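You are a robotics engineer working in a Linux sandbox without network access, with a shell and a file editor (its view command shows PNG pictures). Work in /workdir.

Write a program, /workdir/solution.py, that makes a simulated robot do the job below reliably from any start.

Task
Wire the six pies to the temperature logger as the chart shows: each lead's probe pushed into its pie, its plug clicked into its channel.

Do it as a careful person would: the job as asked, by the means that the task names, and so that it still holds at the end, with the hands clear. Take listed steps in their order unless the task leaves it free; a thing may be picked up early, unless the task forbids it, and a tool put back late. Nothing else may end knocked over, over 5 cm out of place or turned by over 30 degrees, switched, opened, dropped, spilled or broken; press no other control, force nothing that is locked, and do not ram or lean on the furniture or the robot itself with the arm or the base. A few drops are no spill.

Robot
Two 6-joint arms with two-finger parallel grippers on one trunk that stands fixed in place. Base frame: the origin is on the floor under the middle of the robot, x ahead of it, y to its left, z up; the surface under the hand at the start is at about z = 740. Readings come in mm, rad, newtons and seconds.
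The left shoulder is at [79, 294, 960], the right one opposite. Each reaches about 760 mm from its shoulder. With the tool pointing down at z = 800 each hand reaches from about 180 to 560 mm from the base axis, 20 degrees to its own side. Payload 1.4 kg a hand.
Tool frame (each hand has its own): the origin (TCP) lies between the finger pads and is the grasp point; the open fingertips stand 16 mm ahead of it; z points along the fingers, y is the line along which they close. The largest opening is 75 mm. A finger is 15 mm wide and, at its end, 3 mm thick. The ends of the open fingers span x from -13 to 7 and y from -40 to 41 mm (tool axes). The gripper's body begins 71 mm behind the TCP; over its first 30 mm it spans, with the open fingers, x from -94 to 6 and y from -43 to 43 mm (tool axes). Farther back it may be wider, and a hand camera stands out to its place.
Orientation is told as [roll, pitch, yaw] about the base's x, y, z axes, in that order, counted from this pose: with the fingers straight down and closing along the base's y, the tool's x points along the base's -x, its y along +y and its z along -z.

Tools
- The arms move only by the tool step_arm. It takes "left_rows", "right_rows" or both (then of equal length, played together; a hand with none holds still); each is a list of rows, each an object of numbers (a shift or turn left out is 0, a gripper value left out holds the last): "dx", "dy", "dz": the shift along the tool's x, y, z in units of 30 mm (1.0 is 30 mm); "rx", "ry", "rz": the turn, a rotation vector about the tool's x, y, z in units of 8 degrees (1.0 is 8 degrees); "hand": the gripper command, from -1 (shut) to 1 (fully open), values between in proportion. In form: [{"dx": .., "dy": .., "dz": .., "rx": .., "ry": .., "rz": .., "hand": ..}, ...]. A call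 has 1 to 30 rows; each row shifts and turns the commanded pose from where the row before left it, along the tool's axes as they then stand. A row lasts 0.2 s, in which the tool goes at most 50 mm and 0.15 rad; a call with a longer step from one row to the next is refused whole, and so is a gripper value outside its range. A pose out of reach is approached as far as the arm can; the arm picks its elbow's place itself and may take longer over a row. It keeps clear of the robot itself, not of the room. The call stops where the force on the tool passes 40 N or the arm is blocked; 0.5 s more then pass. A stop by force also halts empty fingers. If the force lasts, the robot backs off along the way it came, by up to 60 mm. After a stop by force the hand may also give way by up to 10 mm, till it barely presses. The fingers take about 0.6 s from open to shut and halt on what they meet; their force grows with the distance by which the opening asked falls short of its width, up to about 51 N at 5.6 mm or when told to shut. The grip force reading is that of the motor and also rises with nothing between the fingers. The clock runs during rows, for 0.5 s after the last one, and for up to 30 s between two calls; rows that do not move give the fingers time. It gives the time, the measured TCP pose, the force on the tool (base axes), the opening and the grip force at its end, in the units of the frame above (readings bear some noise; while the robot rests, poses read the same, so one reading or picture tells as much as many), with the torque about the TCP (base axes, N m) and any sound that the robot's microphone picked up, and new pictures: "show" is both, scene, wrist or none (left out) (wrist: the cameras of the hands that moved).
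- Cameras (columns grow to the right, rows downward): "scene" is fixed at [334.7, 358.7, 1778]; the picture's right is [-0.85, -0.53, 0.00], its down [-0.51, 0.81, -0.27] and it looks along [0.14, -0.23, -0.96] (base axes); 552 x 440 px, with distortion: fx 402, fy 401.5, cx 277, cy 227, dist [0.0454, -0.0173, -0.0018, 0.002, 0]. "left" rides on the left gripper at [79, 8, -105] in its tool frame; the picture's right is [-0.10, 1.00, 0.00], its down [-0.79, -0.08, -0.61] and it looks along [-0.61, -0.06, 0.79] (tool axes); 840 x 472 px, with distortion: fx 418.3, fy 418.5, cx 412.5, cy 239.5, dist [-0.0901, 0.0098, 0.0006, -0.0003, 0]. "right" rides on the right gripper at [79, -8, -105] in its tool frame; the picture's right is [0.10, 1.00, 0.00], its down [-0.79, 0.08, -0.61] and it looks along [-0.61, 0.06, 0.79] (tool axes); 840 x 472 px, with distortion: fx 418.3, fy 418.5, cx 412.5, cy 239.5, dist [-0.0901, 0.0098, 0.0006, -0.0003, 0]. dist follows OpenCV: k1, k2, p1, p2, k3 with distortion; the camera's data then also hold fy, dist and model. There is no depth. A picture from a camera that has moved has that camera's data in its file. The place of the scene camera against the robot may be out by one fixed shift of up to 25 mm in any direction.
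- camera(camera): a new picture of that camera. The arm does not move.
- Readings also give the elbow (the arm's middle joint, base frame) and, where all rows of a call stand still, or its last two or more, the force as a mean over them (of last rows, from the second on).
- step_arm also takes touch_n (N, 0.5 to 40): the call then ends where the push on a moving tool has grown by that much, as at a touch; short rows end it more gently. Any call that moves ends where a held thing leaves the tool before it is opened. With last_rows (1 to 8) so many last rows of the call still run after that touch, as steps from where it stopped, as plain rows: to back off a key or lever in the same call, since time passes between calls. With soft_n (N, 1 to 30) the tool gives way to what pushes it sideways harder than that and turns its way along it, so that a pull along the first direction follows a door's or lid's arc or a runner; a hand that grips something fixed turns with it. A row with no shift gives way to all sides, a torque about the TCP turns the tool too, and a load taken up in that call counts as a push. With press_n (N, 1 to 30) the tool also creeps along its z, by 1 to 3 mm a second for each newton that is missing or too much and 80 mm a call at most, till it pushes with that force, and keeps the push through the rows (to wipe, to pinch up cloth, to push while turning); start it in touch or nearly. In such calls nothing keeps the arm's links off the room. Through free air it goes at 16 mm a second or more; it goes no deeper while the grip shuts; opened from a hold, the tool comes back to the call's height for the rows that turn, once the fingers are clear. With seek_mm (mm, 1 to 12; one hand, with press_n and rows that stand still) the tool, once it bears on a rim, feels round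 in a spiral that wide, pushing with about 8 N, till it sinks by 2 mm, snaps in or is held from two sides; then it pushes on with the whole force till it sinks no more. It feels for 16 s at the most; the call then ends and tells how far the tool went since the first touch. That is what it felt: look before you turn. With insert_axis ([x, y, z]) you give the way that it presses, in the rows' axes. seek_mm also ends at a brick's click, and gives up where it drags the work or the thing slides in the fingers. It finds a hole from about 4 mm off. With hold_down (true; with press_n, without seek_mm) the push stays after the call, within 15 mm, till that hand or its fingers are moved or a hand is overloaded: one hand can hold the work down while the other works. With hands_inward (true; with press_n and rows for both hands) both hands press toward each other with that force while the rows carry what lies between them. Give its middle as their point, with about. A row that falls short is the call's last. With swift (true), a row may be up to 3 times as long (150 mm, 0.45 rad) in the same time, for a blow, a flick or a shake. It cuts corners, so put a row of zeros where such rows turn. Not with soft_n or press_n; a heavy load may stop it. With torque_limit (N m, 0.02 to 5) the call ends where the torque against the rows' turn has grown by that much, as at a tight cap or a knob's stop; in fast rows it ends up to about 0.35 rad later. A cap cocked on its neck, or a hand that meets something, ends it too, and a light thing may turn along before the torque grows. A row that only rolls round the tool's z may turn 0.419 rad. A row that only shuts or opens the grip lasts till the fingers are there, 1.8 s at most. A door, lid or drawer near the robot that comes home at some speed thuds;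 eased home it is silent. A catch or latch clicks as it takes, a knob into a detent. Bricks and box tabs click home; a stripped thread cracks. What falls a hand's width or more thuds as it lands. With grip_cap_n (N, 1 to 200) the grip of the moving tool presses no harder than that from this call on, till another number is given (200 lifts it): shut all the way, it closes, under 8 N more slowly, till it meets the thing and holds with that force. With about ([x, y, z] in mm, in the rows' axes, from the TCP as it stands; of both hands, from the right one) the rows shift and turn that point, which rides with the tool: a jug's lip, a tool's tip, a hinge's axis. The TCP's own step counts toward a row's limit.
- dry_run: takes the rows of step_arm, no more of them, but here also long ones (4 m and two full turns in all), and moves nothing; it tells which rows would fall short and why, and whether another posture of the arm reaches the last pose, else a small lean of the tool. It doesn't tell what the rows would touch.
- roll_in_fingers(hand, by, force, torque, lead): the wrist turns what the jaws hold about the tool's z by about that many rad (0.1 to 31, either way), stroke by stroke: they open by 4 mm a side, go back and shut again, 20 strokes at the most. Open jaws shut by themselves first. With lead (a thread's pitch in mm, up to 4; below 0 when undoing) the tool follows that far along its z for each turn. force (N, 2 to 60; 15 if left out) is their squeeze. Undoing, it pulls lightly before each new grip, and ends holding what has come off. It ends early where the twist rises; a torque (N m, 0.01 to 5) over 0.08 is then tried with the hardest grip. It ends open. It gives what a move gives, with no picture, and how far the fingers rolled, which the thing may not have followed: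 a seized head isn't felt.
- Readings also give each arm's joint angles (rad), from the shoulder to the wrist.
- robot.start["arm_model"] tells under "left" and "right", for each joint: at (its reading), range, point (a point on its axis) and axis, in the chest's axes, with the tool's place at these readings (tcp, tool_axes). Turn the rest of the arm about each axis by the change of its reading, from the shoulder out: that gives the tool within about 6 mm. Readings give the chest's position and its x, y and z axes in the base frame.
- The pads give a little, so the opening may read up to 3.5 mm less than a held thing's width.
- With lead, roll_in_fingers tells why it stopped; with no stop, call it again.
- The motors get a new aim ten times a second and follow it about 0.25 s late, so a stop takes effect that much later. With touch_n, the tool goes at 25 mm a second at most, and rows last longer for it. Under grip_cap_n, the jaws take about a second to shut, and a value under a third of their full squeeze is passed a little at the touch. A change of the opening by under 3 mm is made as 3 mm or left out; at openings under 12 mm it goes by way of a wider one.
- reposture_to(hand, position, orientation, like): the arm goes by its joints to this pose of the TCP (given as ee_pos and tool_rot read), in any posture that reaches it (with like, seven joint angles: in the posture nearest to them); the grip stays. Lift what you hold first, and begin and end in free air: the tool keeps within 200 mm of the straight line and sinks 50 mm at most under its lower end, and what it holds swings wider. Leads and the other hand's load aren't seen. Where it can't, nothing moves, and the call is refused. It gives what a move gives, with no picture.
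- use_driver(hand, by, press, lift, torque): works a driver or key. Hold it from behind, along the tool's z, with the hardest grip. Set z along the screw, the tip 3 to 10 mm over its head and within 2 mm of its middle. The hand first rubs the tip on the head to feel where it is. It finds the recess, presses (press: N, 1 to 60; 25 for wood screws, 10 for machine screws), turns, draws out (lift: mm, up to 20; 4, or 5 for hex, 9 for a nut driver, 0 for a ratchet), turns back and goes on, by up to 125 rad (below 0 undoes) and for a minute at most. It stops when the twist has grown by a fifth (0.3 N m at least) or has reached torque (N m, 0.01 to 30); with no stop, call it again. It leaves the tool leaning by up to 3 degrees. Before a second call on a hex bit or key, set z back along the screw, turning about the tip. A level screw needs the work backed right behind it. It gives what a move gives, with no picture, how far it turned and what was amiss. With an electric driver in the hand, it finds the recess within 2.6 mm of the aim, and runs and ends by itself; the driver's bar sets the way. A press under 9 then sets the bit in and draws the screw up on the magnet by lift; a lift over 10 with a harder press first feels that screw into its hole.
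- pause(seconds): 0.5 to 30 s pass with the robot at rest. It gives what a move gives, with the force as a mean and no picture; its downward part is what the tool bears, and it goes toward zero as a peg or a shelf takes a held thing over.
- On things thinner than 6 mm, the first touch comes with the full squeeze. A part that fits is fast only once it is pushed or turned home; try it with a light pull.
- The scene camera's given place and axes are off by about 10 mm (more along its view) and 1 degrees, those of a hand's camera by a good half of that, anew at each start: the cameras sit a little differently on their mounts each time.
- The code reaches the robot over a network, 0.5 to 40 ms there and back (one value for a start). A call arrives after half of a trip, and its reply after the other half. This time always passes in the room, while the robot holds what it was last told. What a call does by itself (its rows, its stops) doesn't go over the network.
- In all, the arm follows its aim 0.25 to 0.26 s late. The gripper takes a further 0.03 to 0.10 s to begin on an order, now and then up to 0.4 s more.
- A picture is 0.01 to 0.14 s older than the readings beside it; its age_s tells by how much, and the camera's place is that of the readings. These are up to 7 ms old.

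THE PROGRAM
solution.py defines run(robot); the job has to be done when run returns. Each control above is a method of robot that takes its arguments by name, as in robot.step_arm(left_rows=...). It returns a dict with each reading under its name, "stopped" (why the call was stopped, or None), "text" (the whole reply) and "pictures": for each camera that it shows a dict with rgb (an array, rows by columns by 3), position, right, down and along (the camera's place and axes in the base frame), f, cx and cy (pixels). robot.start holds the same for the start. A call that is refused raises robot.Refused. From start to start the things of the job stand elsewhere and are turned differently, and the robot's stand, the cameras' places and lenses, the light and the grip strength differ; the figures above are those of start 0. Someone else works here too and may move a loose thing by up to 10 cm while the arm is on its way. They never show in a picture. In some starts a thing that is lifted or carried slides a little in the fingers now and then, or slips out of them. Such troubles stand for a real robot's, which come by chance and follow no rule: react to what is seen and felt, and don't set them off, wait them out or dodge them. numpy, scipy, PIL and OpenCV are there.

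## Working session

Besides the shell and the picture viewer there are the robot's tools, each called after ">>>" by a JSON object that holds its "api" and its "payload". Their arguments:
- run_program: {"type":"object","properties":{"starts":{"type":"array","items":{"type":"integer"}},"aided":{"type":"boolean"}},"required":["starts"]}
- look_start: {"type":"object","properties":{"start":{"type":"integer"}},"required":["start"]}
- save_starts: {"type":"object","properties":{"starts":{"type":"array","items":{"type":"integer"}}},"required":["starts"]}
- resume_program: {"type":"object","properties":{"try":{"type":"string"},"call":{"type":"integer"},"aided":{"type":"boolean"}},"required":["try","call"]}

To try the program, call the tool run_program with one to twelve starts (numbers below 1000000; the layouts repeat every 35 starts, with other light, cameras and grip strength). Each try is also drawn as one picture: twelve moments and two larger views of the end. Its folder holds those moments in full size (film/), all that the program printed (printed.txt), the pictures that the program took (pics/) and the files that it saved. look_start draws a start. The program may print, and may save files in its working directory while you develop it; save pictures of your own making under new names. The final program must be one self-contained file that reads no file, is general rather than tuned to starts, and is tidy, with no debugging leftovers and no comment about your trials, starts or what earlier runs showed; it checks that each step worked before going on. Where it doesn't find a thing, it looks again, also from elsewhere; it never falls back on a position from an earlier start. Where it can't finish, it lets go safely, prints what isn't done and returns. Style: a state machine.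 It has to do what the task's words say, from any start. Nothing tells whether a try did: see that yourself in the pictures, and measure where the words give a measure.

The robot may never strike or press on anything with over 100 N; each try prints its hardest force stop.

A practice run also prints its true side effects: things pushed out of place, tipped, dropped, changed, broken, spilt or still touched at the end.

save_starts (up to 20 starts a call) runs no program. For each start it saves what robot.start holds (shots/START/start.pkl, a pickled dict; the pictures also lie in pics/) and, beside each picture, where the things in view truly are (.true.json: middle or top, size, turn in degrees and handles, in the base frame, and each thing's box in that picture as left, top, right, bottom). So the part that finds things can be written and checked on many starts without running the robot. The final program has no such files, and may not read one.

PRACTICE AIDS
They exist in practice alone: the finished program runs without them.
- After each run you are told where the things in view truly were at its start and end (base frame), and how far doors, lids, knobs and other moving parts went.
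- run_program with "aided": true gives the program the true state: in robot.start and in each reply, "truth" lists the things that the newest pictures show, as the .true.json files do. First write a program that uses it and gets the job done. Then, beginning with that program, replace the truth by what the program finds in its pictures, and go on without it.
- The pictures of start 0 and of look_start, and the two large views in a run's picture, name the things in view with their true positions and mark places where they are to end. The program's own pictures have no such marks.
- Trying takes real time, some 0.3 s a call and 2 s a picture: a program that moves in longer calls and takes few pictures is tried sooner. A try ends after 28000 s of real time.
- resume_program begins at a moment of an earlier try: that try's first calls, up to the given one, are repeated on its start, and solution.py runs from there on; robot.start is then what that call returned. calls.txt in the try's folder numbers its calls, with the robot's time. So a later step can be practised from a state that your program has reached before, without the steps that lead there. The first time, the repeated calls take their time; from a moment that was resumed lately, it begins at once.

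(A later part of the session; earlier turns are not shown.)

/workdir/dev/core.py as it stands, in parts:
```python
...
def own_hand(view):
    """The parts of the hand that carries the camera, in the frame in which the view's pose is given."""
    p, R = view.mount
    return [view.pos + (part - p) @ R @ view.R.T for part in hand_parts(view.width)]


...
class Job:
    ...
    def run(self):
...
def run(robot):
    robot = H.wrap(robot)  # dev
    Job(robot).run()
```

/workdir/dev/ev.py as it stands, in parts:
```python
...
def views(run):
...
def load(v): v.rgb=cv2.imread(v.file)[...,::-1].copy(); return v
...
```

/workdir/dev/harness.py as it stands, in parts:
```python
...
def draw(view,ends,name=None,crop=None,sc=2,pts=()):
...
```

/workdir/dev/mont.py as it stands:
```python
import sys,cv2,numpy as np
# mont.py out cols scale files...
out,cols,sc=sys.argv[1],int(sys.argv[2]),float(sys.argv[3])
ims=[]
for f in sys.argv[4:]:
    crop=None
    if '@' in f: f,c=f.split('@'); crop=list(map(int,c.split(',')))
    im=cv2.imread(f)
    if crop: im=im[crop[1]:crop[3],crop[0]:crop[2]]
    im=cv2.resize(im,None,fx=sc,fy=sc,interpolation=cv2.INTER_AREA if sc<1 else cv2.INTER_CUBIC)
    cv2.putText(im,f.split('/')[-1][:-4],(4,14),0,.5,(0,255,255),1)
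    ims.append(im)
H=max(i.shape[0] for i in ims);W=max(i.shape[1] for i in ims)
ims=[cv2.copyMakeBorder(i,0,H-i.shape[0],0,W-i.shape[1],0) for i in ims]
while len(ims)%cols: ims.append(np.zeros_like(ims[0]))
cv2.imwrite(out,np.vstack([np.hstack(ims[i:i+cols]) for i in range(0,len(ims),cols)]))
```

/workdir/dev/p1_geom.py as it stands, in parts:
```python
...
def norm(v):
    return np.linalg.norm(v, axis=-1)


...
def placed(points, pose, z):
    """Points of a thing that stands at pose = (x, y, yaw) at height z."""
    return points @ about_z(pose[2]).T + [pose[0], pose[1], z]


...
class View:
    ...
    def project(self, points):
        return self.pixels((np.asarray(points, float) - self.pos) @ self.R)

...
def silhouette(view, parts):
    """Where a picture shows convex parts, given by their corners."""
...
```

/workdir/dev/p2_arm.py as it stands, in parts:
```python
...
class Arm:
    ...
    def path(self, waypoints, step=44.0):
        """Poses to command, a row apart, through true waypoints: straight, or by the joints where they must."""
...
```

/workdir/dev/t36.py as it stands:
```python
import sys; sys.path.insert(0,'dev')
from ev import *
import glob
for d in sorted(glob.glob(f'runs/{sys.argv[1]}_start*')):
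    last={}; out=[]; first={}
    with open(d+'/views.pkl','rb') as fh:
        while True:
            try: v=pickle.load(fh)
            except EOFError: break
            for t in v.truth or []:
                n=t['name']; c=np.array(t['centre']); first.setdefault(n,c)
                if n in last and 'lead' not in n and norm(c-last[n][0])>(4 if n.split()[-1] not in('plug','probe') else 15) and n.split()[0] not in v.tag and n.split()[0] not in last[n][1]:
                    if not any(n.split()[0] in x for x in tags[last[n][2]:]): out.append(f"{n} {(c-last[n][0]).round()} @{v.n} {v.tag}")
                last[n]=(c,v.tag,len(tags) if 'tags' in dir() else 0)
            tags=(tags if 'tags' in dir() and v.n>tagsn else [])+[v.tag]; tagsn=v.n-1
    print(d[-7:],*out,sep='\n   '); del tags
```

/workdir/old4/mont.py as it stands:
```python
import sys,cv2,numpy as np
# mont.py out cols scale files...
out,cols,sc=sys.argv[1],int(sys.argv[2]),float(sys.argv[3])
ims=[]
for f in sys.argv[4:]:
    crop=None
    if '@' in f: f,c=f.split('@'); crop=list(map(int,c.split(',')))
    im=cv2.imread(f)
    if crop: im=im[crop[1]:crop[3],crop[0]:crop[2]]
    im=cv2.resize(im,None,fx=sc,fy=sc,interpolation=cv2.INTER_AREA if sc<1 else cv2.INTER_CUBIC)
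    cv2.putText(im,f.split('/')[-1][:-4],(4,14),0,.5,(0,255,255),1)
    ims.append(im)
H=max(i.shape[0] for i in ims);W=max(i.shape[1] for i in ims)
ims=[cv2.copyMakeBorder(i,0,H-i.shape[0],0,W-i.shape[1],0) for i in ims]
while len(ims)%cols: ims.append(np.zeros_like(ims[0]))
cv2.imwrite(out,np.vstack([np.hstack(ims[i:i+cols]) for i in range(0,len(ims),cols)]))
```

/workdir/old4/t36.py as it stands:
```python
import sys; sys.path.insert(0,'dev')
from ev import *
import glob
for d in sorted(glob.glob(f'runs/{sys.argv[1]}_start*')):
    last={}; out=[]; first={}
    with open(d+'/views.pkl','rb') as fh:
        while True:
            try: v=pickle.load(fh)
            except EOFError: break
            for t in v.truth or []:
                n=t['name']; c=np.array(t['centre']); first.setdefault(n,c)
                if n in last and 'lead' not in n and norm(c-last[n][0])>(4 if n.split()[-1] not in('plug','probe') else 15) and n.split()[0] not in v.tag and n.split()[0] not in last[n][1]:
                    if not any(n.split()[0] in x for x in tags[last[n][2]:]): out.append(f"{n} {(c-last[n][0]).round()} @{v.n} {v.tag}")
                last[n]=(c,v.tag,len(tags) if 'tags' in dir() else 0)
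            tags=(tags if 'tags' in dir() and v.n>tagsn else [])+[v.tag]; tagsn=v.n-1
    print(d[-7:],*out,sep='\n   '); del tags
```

```bash
cd /workdir; awk '$1>=508 && $1<=514' runs/032_start124/trace.txt | cut -c1-170; awk '$1>=535 && $1<=553' runs/032_start136/trace.txt | grep step| cut -c1-200;  python3 dev/mont.py tmp/m.png 2 .8 $(ls runs/032_start124/dbg/*{ends,trouble}.png | awk -F/ '{n=substr($NF,1,4)+0} n>488 && n<514'| tail -2) $(ls runs/032_start136/dbg/*{ends,trouble}.png | awk -F/ '{n=substr($NF,1,4)+0} n>515 && n<575' | sed -n '2p;4p')
```

```text
508 467.0 step_arm {'left_rows': 2} [380.7, 171.2, 756.8] F[-1.4, 1.2, 4.9] w21.6 g0.0
509 467.0 camera {'camera': 'left'}
510 468.1 step_arm {'left_rows': 1, 'grip_cap_n': 200} [381.6, 171.6, 756.7] F[-1.0, 0.1, 1.8] w10.4 g57.8
511 468.9 step_arm {'left_rows': 2} [382.1, 173.0, 757.5] F[-0.7, -0.3, 0.7] w10.4 g58.2 stops so far: 1, the hardest at 40 N stopped in row 2 (left hand): the force on t
512 468.9 camera {'camera': 'left'}
513 469.9 step_arm {'left_rows': 2} [382.9, 173.7, 757.2] F[-0.1, -0.1, 0.1] w10.4 g57.3 stops so far: 1, the hardest at 40 N
514 470.8 step_arm {'left_rows': 2} [383.3, 174.7, 757.3] F[-0.7, 0.5, 0.7] w10.4 g58.1 stops so far: 1, the hardest at 40 N
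535 492.8 step_arm {'left_rows': 2} [428.3, 144.0, 760.3] F[-1.2, 0.2, 0.4] w22.3 g0.1
536 493.7 step_arm {'left_rows': 2} [428.1, 143.8, 759.4] F[-2.3, 0.5, 2.7] w22.3 g0.0
538 494.8 step_arm {'left_rows': 1, 'grip_cap_n': 200} [429.9, 143.3, 759.6] F[-0.8, 0.5, 1.6] w10.5 g53.0
539 496.5 step_arm {'left_rows': 6} [438.2, 141.1, 838.5] F[2.4, -1.8, -5.8] w10.5 g53.7
541 500.9 step_arm {'left_rows': 18, 'right_rows': 18} [398.5, 163.1, 930.1] F[3.8, -2.2, -4.5] w10.5 g53.2 [293.0, 83.8, 972.9] F[-0.4, -0.9, 0.9] w0.0 g37.4
542 502.7 step_arm {'right_rows': 6} [381.4, 182.6, 924.9] F[-2.6, -3.5, 1.2] w0.0 g37.2
544 503.9 step_arm {'right_rows': 3} [377.7, 184.2, 914.7] F[0.3, 1.3, 0.9] w0.0 g37.5
545 504.7 step_arm {'left_rows': 1, 'grip_cap_n': 3} [395.9, 162.8, 931.8] F[6.4, -1.4, -4.3] w11.3 g5.1
546 506.2 step_arm {'right_rows': 5} [381.3, 182.0, 912.2] F[-1.3, 1.2, 1.8] w0.0 g36.9
548 507.9 step_arm {'right_rows': 5} [382.0, 179.7, 907.5] F[-0.7, 0.7, 3.0] w0.0 g37.4
550 509.5 step_arm {'right_rows': 5} [385.4, 176.2, 902.9] F[-1.1, 1.2, 2.5] w0.0 g37.0
552 510.9 step_arm {'right_rows': 5} [399.8, 152.1, 874.3] F[0.9, 1.1, 0.2] w0.0 g37.2 heard: thud stopped in row 5 (left hand): the held thing left the tool; the commanded pose is now the measured on
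```

View /workdir/tmp/m.png

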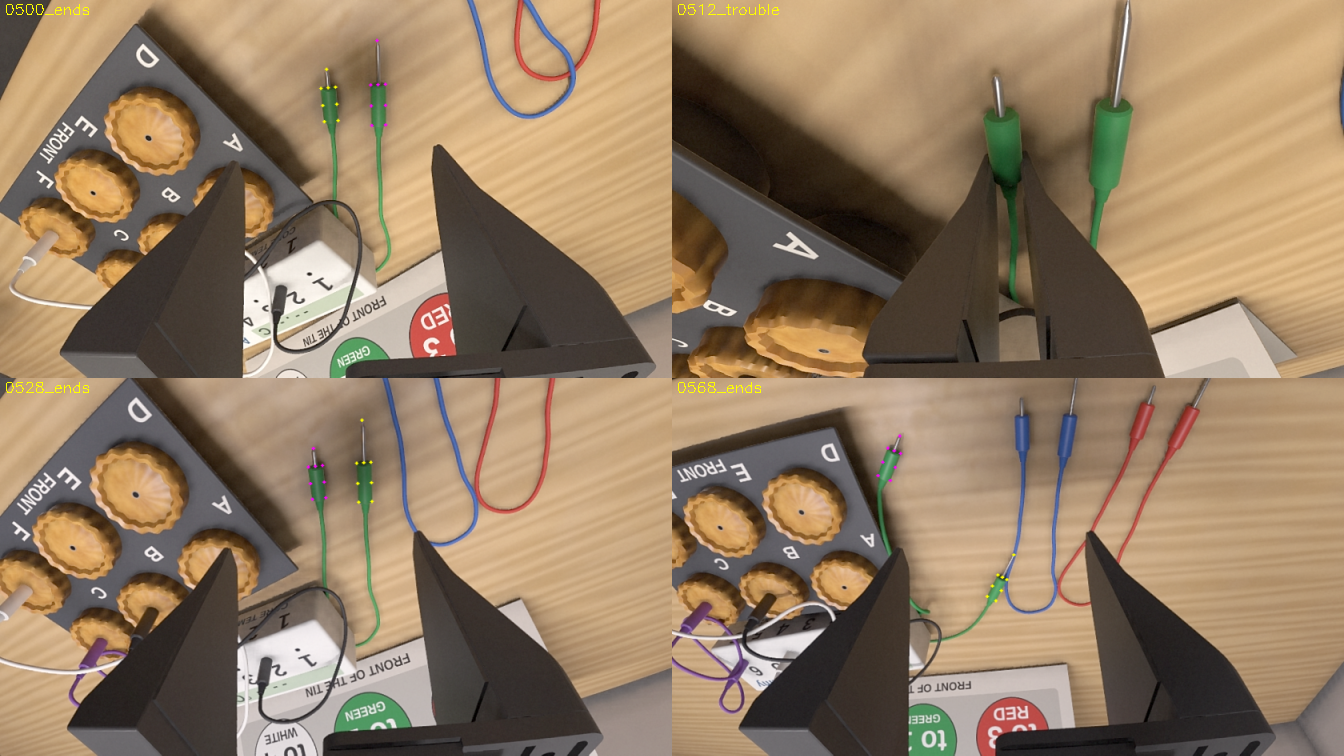

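```bash
cd /workdir; awk '$1>=537 && $1<=548 || $1>=578 && $1<=590 || $1>=616 && $1<=626' runs/032_start124/trace.txt | grep step_arm | sed 's/stops so far.*N//' | cut -c1-190; grep "MOVED\|match\|underneath\|ends green" runs/032_start124/log.txt | awk -F'[][ ]' '$2>550' | cut -c1-160 | uniq; python3 - <<'E'
import sys; sys.path.insert(0,'dev')
from ev import *
for run in('032_start124','032_start136'):
  last=None
  for v in views(run):
    T={t['name']:t for t in v.truth or []}
    r=[(k,T[k]['centre'],T[k].get('tilt')) for k in('black plug','white plug') if k in T]
    if v.n>480 and r and r!=last: print(run[-3:],v.n,v.tag,r); last=r
E
```

```text
537 493.7 step_arm {'left_rows': 1, 'grip_cap_n': 200} [383.5, 174.4, 756.8] F[-1.4, 1.0, 1.4] w10.4 g58.0 
538 494.6 step_arm {'left_rows': 2} [384.7, 173.2, 774.7] F[1.0, -1.7, -1.5] w10.4 g58.1 
539 499.4 step_arm {'left_rows': 21} [536.5, 321.4, 778.9] F[4.8, -7.0, -3.0] w10.4 g57.8 
540 501.5 step_arm {'left_rows': 8} [551.7, 369.6, 786.0] F[-5.3, -10.0, -2.8] w10.4 g58.3 
541 502.9 step_arm {'left_rows': 4} [544.2, 372.0, 835.7] F[-2.0, -6.6, -6.0] w10.4 g58.0 
543 507.3 step_arm {'left_rows': 18, 'right_rows': 18} [357.5, 215.9, 899.0] F[3.6, 0.9, -2.0] w10.4 g58.5 [233.9, 108.6, 976.0] F[0.7, 2.1, 0.3] w0.0 g41.2 
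544 508.6 step_arm {'left_rows': 4} [334.3, 198.7, 929.7] F[7.5, 2.5, -7.7] w10.4 g58.5 
545 510.4 step_arm {'right_rows': 6} [314.1, 217.2, 930.4] F[-1.3, -4.5, -0.3] w0.0 g41.3 
547 511.4 step_arm {'right_rows': 2} [308.5, 217.3, 922.6] F[-1.6, -4.6, 1.1] w0.0 g41.0 
548 512.4 step_arm {'left_rows': 1, 'grip_cap_n': 3} [319.2, 184.1, 937.1] F[-0.4, 0.8, -2.0] w0.0 g25.9 heard: thud  stopped in row 1 (left hand): the held thing left the tool; the commande
578 543.2 step_arm {'left_rows': 2} [358.3, 285.7, 754.6] F[-2.3, -0.7, 2.1] w17.6 g0.0 
580 544.2 step_arm {'left_rows': 1, 'grip_cap_n': 200} [358.7, 285.9, 754.5] F[-0.7, -0.6, 3.9] w10.4 g58.2 
581 546.0 step_arm {'left_rows': 6} [368.7, 283.9, 841.3] F[5.9, 0.0, -2.1] w10.4 g57.6 
583 550.3 step_arm {'left_rows': 18, 'right_rows': 18} [334.1, 204.2, 923.6] F[2.9, 3.5, -5.3] w10.4 g58.2 [232.5, 111.8, 982.6] F[-0.4, -3.6, -1.3] w0.0 g40.7 
584 551.0 step_arm {'left_rows': 1} [326.5, 189.3, 939.0] F[-1.8, 2.0, -7.9] w10.4 g58.2 
585 552.8 step_arm {'right_rows': 6} [304.8, 210.5, 943.0] F[-1.2, -4.0, 0.6] w0.0 g40.8 
587 554.0 step_arm {'right_rows': 3} [296.2, 212.9, 929.8] F[0.3, 2.5, -1.1] w0.0 g40.7 
588 555.2 step_arm {'left_rows': 1, 'grip_cap_n': 3} [324.9, 189.7, 938.9] F[0.6, 3.1, -7.0] w11.2 g6.6 
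589 556.4 step_arm {'right_rows': 6} [303.8, 201.6, 913.5] F[-0.3, -0.2, 0.1] w0.0 g41.1 heard: thud  stopped in row 3 (left hand): the held thing left the tool; the commanded pose is now th
616 587.3 step_arm {'left_rows': 2} [275.6, 202.6, 764.1] F[-2.1, 1.1, 11.2] w16.8 g0.1 
617 588.5 step_arm {'left_rows': 3} [275.7, 202.4, 762.9] F[-5.0, 1.7, 21.0] w16.5 g0.0 
619 589.5 step_arm {'left_rows': 2} [273.4, 204.0, 763.7] F[0.4, -0.8, 2.2] w16.8 g0.1 
620 590.4 step_arm {'left_rows': 2} [273.3, 203.3, 762.3] F[-1.8, -0.1, 8.4] w16.5 g0.1 
622 591.4 step_arm {'left_rows': 1, 'grip_cap_n': 200} [273.4, 202.5, 761.6] F[-2.7, -0.5, 8.8] w9.5 g58.0 
623 593.2 step_arm {'left_rows': 6} [276.0, 204.0, 843.2] F[-1.6, 0.4, -1.6] w9.5 g57.9 
625 595.4 step_arm {'left_rows': 18, 'right_rows': 18} [322.5, 189.0, 936.8] F[1.4, -0.5, 0.4] w0.0 g0.0 [249.7, -176.1, 962.9] F[2.1, 0.6, 1.2] w0.0 g40.8 heard: thud  stopped in row 8 (lef
[563 530] match tin [-3.   1.6  0. ] 0.75 here 0.74
[565 532] match logger [-11.7 118.   24. ] 0.54 here 0.05
[565 532] MOVED logger [-12.6 116.6  24.4] [2, 4]
[568 536] ends green | probe [333.5 300.4 745.9] -0 q0.84 s1.26 l0.38 f1.00 True
[570 537] ends green | probe [333.7 300.5 745.9] -0 q0.85 s1.23 l0.37 f1.00 True
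[602 572] match tin [-6.   1.3  3. ] 0.74 here 0.63
[602 572] MOVED tin [-5.1  0.7  2.5] [3, 4]
[604 574] match logger [ -21.6 -106.7  -24. ] 0.37 here -0.01
[607 577] ends green | plug [276.4 217.1 745.9] 164 q0.47 s0.62 l0.14 f0.64 False
[609 580] ends green | probe [259.2 225.  745.9] -30 q0.91 s1.35 l0.49 f1.00 True
[636 608] match tin [-3.  -0.1  0. ] 0.74 here 0.74
[638 610] match logger [ -23.1 -105.2  -24. ] 0.36 here 0.02
124 495 purple_probe_release [('black plug', [472.0, 42.0, 807.0], 0), ('white plug', [470.0, -30.0, 807.0], 0)]
124 542 green_plug_pick [('black plug', [497.0, 161.0, 807.0], 0), ('white plug', [500.0, 89.0, 807.0], 0)]
124 546 green_plug_swing [('black plug', [440.0, 153.0, 811.0], 2), ('white plug', [469.0, 87.0, 810.0], 2)]
124 554 green_plug_recover [('black plug', [439.0, 154.0, 807.0], 0), ('white plug', [468.0, 88.0, 807.0], 0)]
124 586 green_probe_swing [('black plug', [400.0, 145.0, 815.0], 21), ('white plug', [470.0, 132.0, 813.0], 21)]
124 590 green_probe_swing [('black plug', [400.0, 168.0, 808.0], 3), ('white plug', [471.0, 156.0, 808.0], 3)]
124 614 green_probe_pick [('black plug', [399.0, 168.0, 808.0], 3), ('white plug', [471.0, 156.0, 808.0], 3)]
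124 618 green_probe_pick [('black plug', [400.0, 168.0, 808.0], 2), ('white plug', [471.0, 156.0, 808.0], 2)]
124 624 green_probe_pick [('black plug', [399.0, 168.0, 808.0], 2), ('white plug', [471.0, 156.0, 808.0], 3)]
124 626 green_probe_recover [('black plug', [399.0, 168.0, 808.0], 2), ('white plug', [471.0, 156.0, 808.0], 2)]
136 484 purple_probe_enter [('black plug', [533.0, 27.0, 807.0], 0), ('white plug', [528.0, -45.0, 807.0], 0)]
136 495 purple_probe_enter [('black plug', [533.0, 27.0, 808.0], 0), ('white plug', [528.0, -45.0, 807.0], 0)]
136 540 green_plug_pick [('black plug', [512.0, 26.0, 807.0], 0), ('white plug', [516.0, -46.0, 807.0], 0)]
136 543 green_plug_swing [('black plug', [503.0, 25.0, 808.0], 0), ('white plug', [511.0, -47.0, 807.0], 0)]
136 547 green_plug_swing [('black plug', [503.0, 25.0, 807.0], 0), ('white plug', [511.0, -46.0, 807.0], 0)]
136 649 green_probe_swing [('black plug', [473.0, 88.0, 856.0], 18), ('white plug', [526.0, 44.0, 835.0], 18)]
136 653 green_probe_swing [('black plug', [484.0, 142.0, 828.0], 28), ('white plug', [544.0, 102.0, 828.0], 28)]
136 686 green_probe_swing [('black plug', [485.0, 145.0, 827.0], 30), ('white plug', [544.0, 105.0, 827.0], 30)]
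136 692 green_probe_swing [('black plug', [485.0, 145.0, 827.0], 30), ('white plug', [544.0, 104.0, 827.0], 30)]
136 703 green_probe_swing [('black plug', [485.0, 145.0, 827.0], 30), ('white plug', [544.0, 104.0, 827.0], 29)]
136 717 green_probe_enter [('black plug', [485.0, 145.0, 827.0], 29), ('white plug', [544.0, 104.0, 827.0], 29)]
136 833 red_probe_release [('black plug', [485.0, 146.0, 826.0], 29), ('white plug', [544.0, 104.0, 827.0], 29)]
136 869 red_plug_swing [('black plug', [485.0, 146.0, 826.0], 29), ('white plug', [544.0, 104.0, 826.0], 29)]
```

```bash
cd /workdir; cat > tmp/a.py <<'E'
import sys; sys.path.insert(0,'dev')
from ev import *
ims=[]
for run,lo,hi in(('032_start124',20,66),('032_start124',540,640),('032_start136',20,66),('032_start136',540,660)):
    vs=[v for v in views(run) if lo<v.n<hi and v.logger is not None]
    lg=[v for v in views(run) if v.n>70][0].logger
    c=placed(np.array([10,125,0]),lg,750); L=[]
    for v in vs:
        uv=v.project(c)
        if 70<uv[0]<770 and 50<uv[1]<400 and (c-v.pos)@v.R[:,2]>0:
            load(v); m=silhouette(v,own_hand(v)); u=np.int32(uv)
            if m[u[1]-30:u[1]+30,u[0]-40:u[0]+40].mean()<.1 and v.pos[1]>c[1]-30: L.append((norm(v.pos-c)-.7*min(v.pos[1]-c[1],150),v,u))
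    for d,v,u in sorted(sorted(L,key=lambda l:l[0])[:3],key=lambda l:l[1].n):
        im=H.draw(v,[],None,80,2,[c]); cv2.putText(im,f'{run[-3:]} {v.n}',(2,14),0,.5,(0,255,255),1); ims.append(im)
while len(ims)%4: ims.append(ims[0]*0)
cv2.imwrite('tmp/m.png',np.vstack([np.hstack(ims[i:i+4]) for i in range(0,len(ims),4)]))
E
python3 tmp/a.py
```

```text
(no output)
```

View /workdir/tmp/m.png

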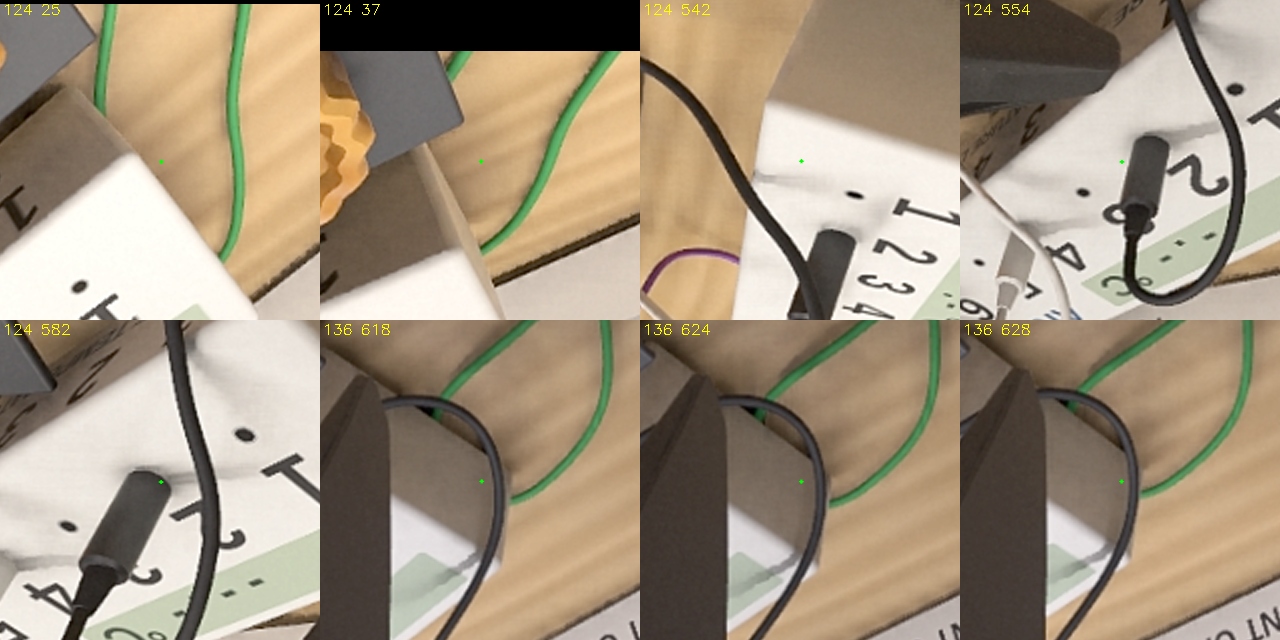

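```bash
cd /workdir; cat > dev/pic.py <<'E'
# python3 dev/pic.py cols scale run:n run:n ...   (nearest view at or after call n)
import sys; sys.path.insert(0,'dev')
from ev import *
cols,sc=int(sys.argv[1]),float(sys.argv[2]); ims=[]; V={}
for a in sys.argv[3:]:
    run,ns=a.split(':'); run=run.replace('_','_start')
    V.setdefault(run,views(run))
    for n in ns.split(','):
        v=next(v for v in V[run] if v.n>=int(n)); im=cv2.resize(H.draw(load(v),[],None,None,1),None,fx=sc,fy=sc,interpolation=cv2.INTER_AREA)
        cv2.putText(im,f'{run[9:]} {v.n} {v.tag}',(3,13),0,.45,(0,255,255),1); ims.append(im)
while len(ims)%cols: ims.append(ims[0]*0)
cv2.imwrite('tmp/m.png',np.vstack([np.hstack(ims[i:i+cols]) for i in range(0,len(ims),cols)]))
E
grep "STATE.*\(red\|blue\).*\(seek\|swing\|hover\)" runs/032_start133/log.txt | cut -c1-40 | tr '\n' ' '; python3 dev/pic.py 3 .55 032_133:686,757,790,825,922,926 032_111:996,1010,1045
```

```text
[685 620] STATE red_probe_seek cpu26 [704 636] STATE red_probe_swing cpu27 [722 657] STATE red_probe_hover cpu28 [768 693] STATE red_plug_seek cpu29 [790 712] STATE red_plug_swing cpu30 [808 734] STATE red_plug_hover cpu31 [852 773] STATE blue_probe_seek cpu31 [868 786] STATE blue_probe_swing cpu32 [884 805] STATE blue_probe_hover cpu33 [928 840] STATE blue_plug_seek cpu34 [957 868] STATE blue_plug_seek cpu37 [986 896] STATE blue_plug_seek cpu40 [1015 923] STATE blue_plug_seek cpu43 
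```

View /workdir/tmp/m.png

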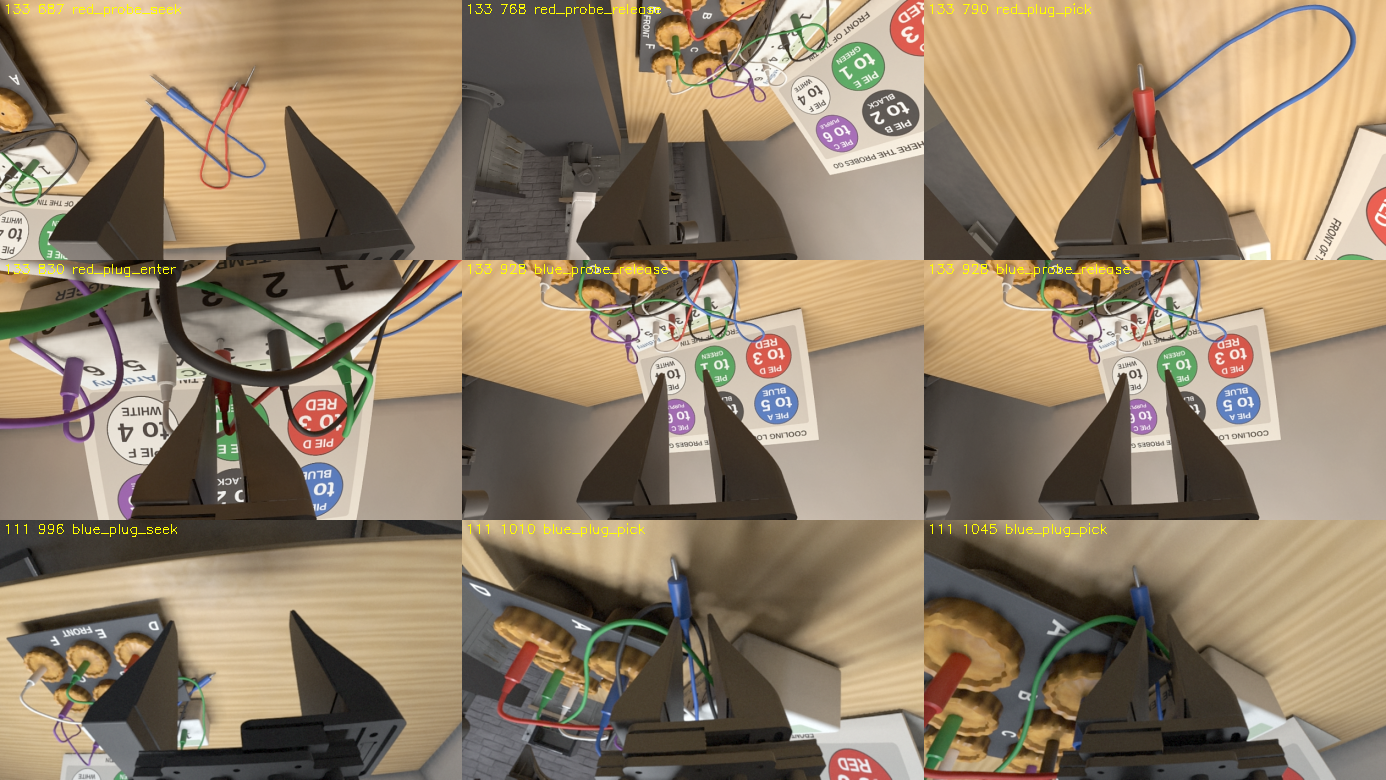

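```bash
cd /workdir; python3 dev/t36.py 032 2>&1 | sed -n '1,/tart133/p' | grep -v "black plug\|white plug" | head -30; python3 - <<'E'
import sys; sys.path.insert(0,'dev')
from ev import *
for run in('032_start111','032_start133'):
  last={}
  for v in views(run):
    for t in v.truth or []:
        if t['name'].split()[0] in('blue','red') and 'lead' not in t['name'] and norm(np.subtract(t['centre'],last.get(t['name'],0)))>12 and t['name'].replace(' ','_') not in v.tag:
            print(run[-3:],v.n,v.tag,t['name'],t['centre'],t.get('yaw'),t.get('tilt'))
        last[t['name']]=t['centre']
E
python3 dev/pic.py 3 .55 032_111:908,930,941,948,994,998
```

```text
tart111
   blue plug [ 17. -68.   0.] @543 green_plug_swing
   blue plug [ 77. -62.   0.] @563 green_plug_hover
   blue plug [-13.  13.   2.] @617 green_probe_pick
   blue plug [-33. -26.   2.] @620 green_probe_swing
   blue plug [-12. -27.   2.] @636 green_probe_hover
   blue probe [ -8. -39.   0.] @701 red_probe_swing
tart119
tart124
tart125
tart127
tart128
   blue probe [  3. -27.   0.] @721 red_probe_hover
tart130
tart133
111 3 survey red probe [350.0, 519.0, 746.0] -101.0 90
111 3 survey red plug [349.0, 480.0, 746.0] -102.0 90
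111 3 survey blue probe [436.0, 446.0, 746.0] -60.0 90
111 3 survey blue plug [461.0, 417.0, 746.0] -60.0 90
111 543 green_plug_swing blue plug [478.0, 348.0, 746.0] -47.0 89
111 563 green_plug_hover blue plug [555.0, 285.0, 747.0] -18.0 87
111 617 green_probe_pick blue plug [542.0, 298.0, 749.0] -26.0 72
111 620 green_probe_swing blue plug [509.0, 272.0, 751.0] -26.0 68
111 636 green_probe_hover blue plug [493.0, 248.0, 758.0] -79.0 49
111 701 red_probe_swing red plug [350.0, 464.0, 746.0] 62.0 90
111 701 red_probe_swing blue probe [423.0, 407.0, 746.0] -108.0 90
111 716 red_probe_swing red plug [359.0, 445.0, 746.0] 37.0 90
111 719 red_probe_hover red plug [367.0, 406.0, 746.0] 22.0 90
133 3 survey red probe [405.0, 484.0, 746.0] -119.0 90
133 3 survey red plug [413.0, 462.0, 746.0] -124.0 89
133 3 survey blue probe [397.0, 384.0, 746.0] -54.0 90
133 3 survey blue plug [425.0, 356.0, 746.0] -60.0 90
133 707 red_probe_swing red plug [437.0, 472.0, 746.0] 13.0 90
133 725 red_probe_hover red plug [437.0, 413.0, 746.0] -18.0 89
133 725 red_probe_hover blue probe [379.0, 352.0, 747.0] -63.0 92
133 725 red_probe_hover blue plug [387.0, 341.0, 747.0] -63.0 83
133 790 red_plug_pick blue plug [388.0, 342.0, 813.0] -94.0 46
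133 793 red_plug_swing blue plug [369.0, 204.0, 756.0] -69.0 55
133 811 red_plug_hover blue plug [372.0, 216.0, 757.0] -107.0 51
```

View /workdir/tmp/m.png

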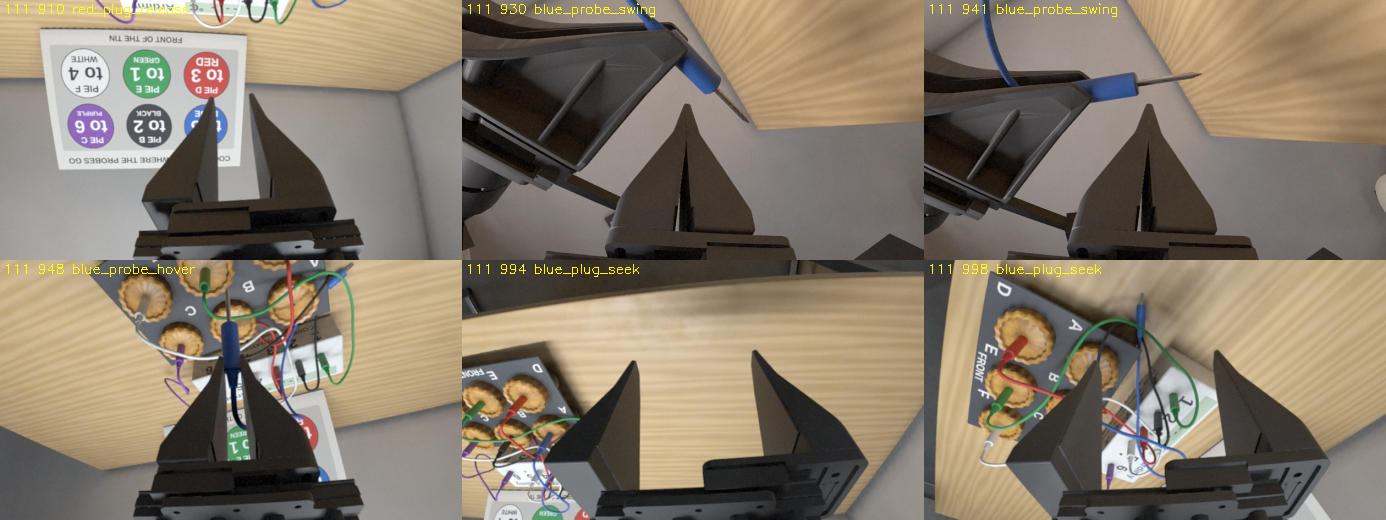

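```bash
cd /workdir; ls; wc -l dev/p*.py; cat solution.py; cat dev/build.py; cat dev/sub.py
```

```text
dev
keep
o.png
old
old2
old3
old4
old5
old6
pics
runs
shots
solution.py
start0
tmp
   326 dev/p1_geom.py
   381 dev/p2_arm.py
   295 dev/p3_ends.py
   276 dev/p4_survey.py
   243 dev/p5_pick.py
   151 dev/p6_pivot.py
   221 dev/p7_insert.py
   182 dev/p8_job.py
    12 dev/pic.py
    13 dev/plot.py
  2100 total
import sys; sys.path.insert(0,'/workdir/dev')
from core import *
import harness as H
H.STOP=lambda job: job.state=='choose' and (sum(t.failures for t in job.tasks)>=4 or H.ROBOT.t>1080)
import glob,sys
src=''.join(open(f).read() for f in sorted(glob.glob('/workdir/dev/p[0-9]*.py')))
open('/workdir/dev/core.py','w').write(src)
clean=''.join(l for l in src.splitlines(True) if not l.rstrip().endswith('# dev'))
open('/workdir/dev/clean.py','w').write(clean)
compile(clean,'clean','exec')
if 'final' in sys.argv: open('/workdir/solution.py','w').write(clean)
def sub(name,*pairs):
    import glob
    f=glob.glob(f'/workdir/dev/{name}_*.py')[0]; s=open(f).read()
    for a,b in zip(pairs[::2],pairs[1::2]):
        assert s.count(a)==1,(name,s.count(a),a)
        s=s.replace(a,b)
    open(f,'w').write(s)
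def fn(name,func,new):
    """replace a whole top-level function or method"""
    import glob,re
    f=glob.glob(f'/workdir/dev/{name}_*.py')[0]; s=open(f).read()
    m=re.search(r'^( *)def '+func+r'\(',s,re.M); ind=m.group(1)
    e=re.search(r'\n\n+(?= {0,%d}[^ \n])'%len(ind),s[m.start():])
    end=m.start()+e.start() if e else len(s.rstrip('\n'))
    open(f,'w').write(s[:m.start()]+new.strip('\n')+s[end:])
```

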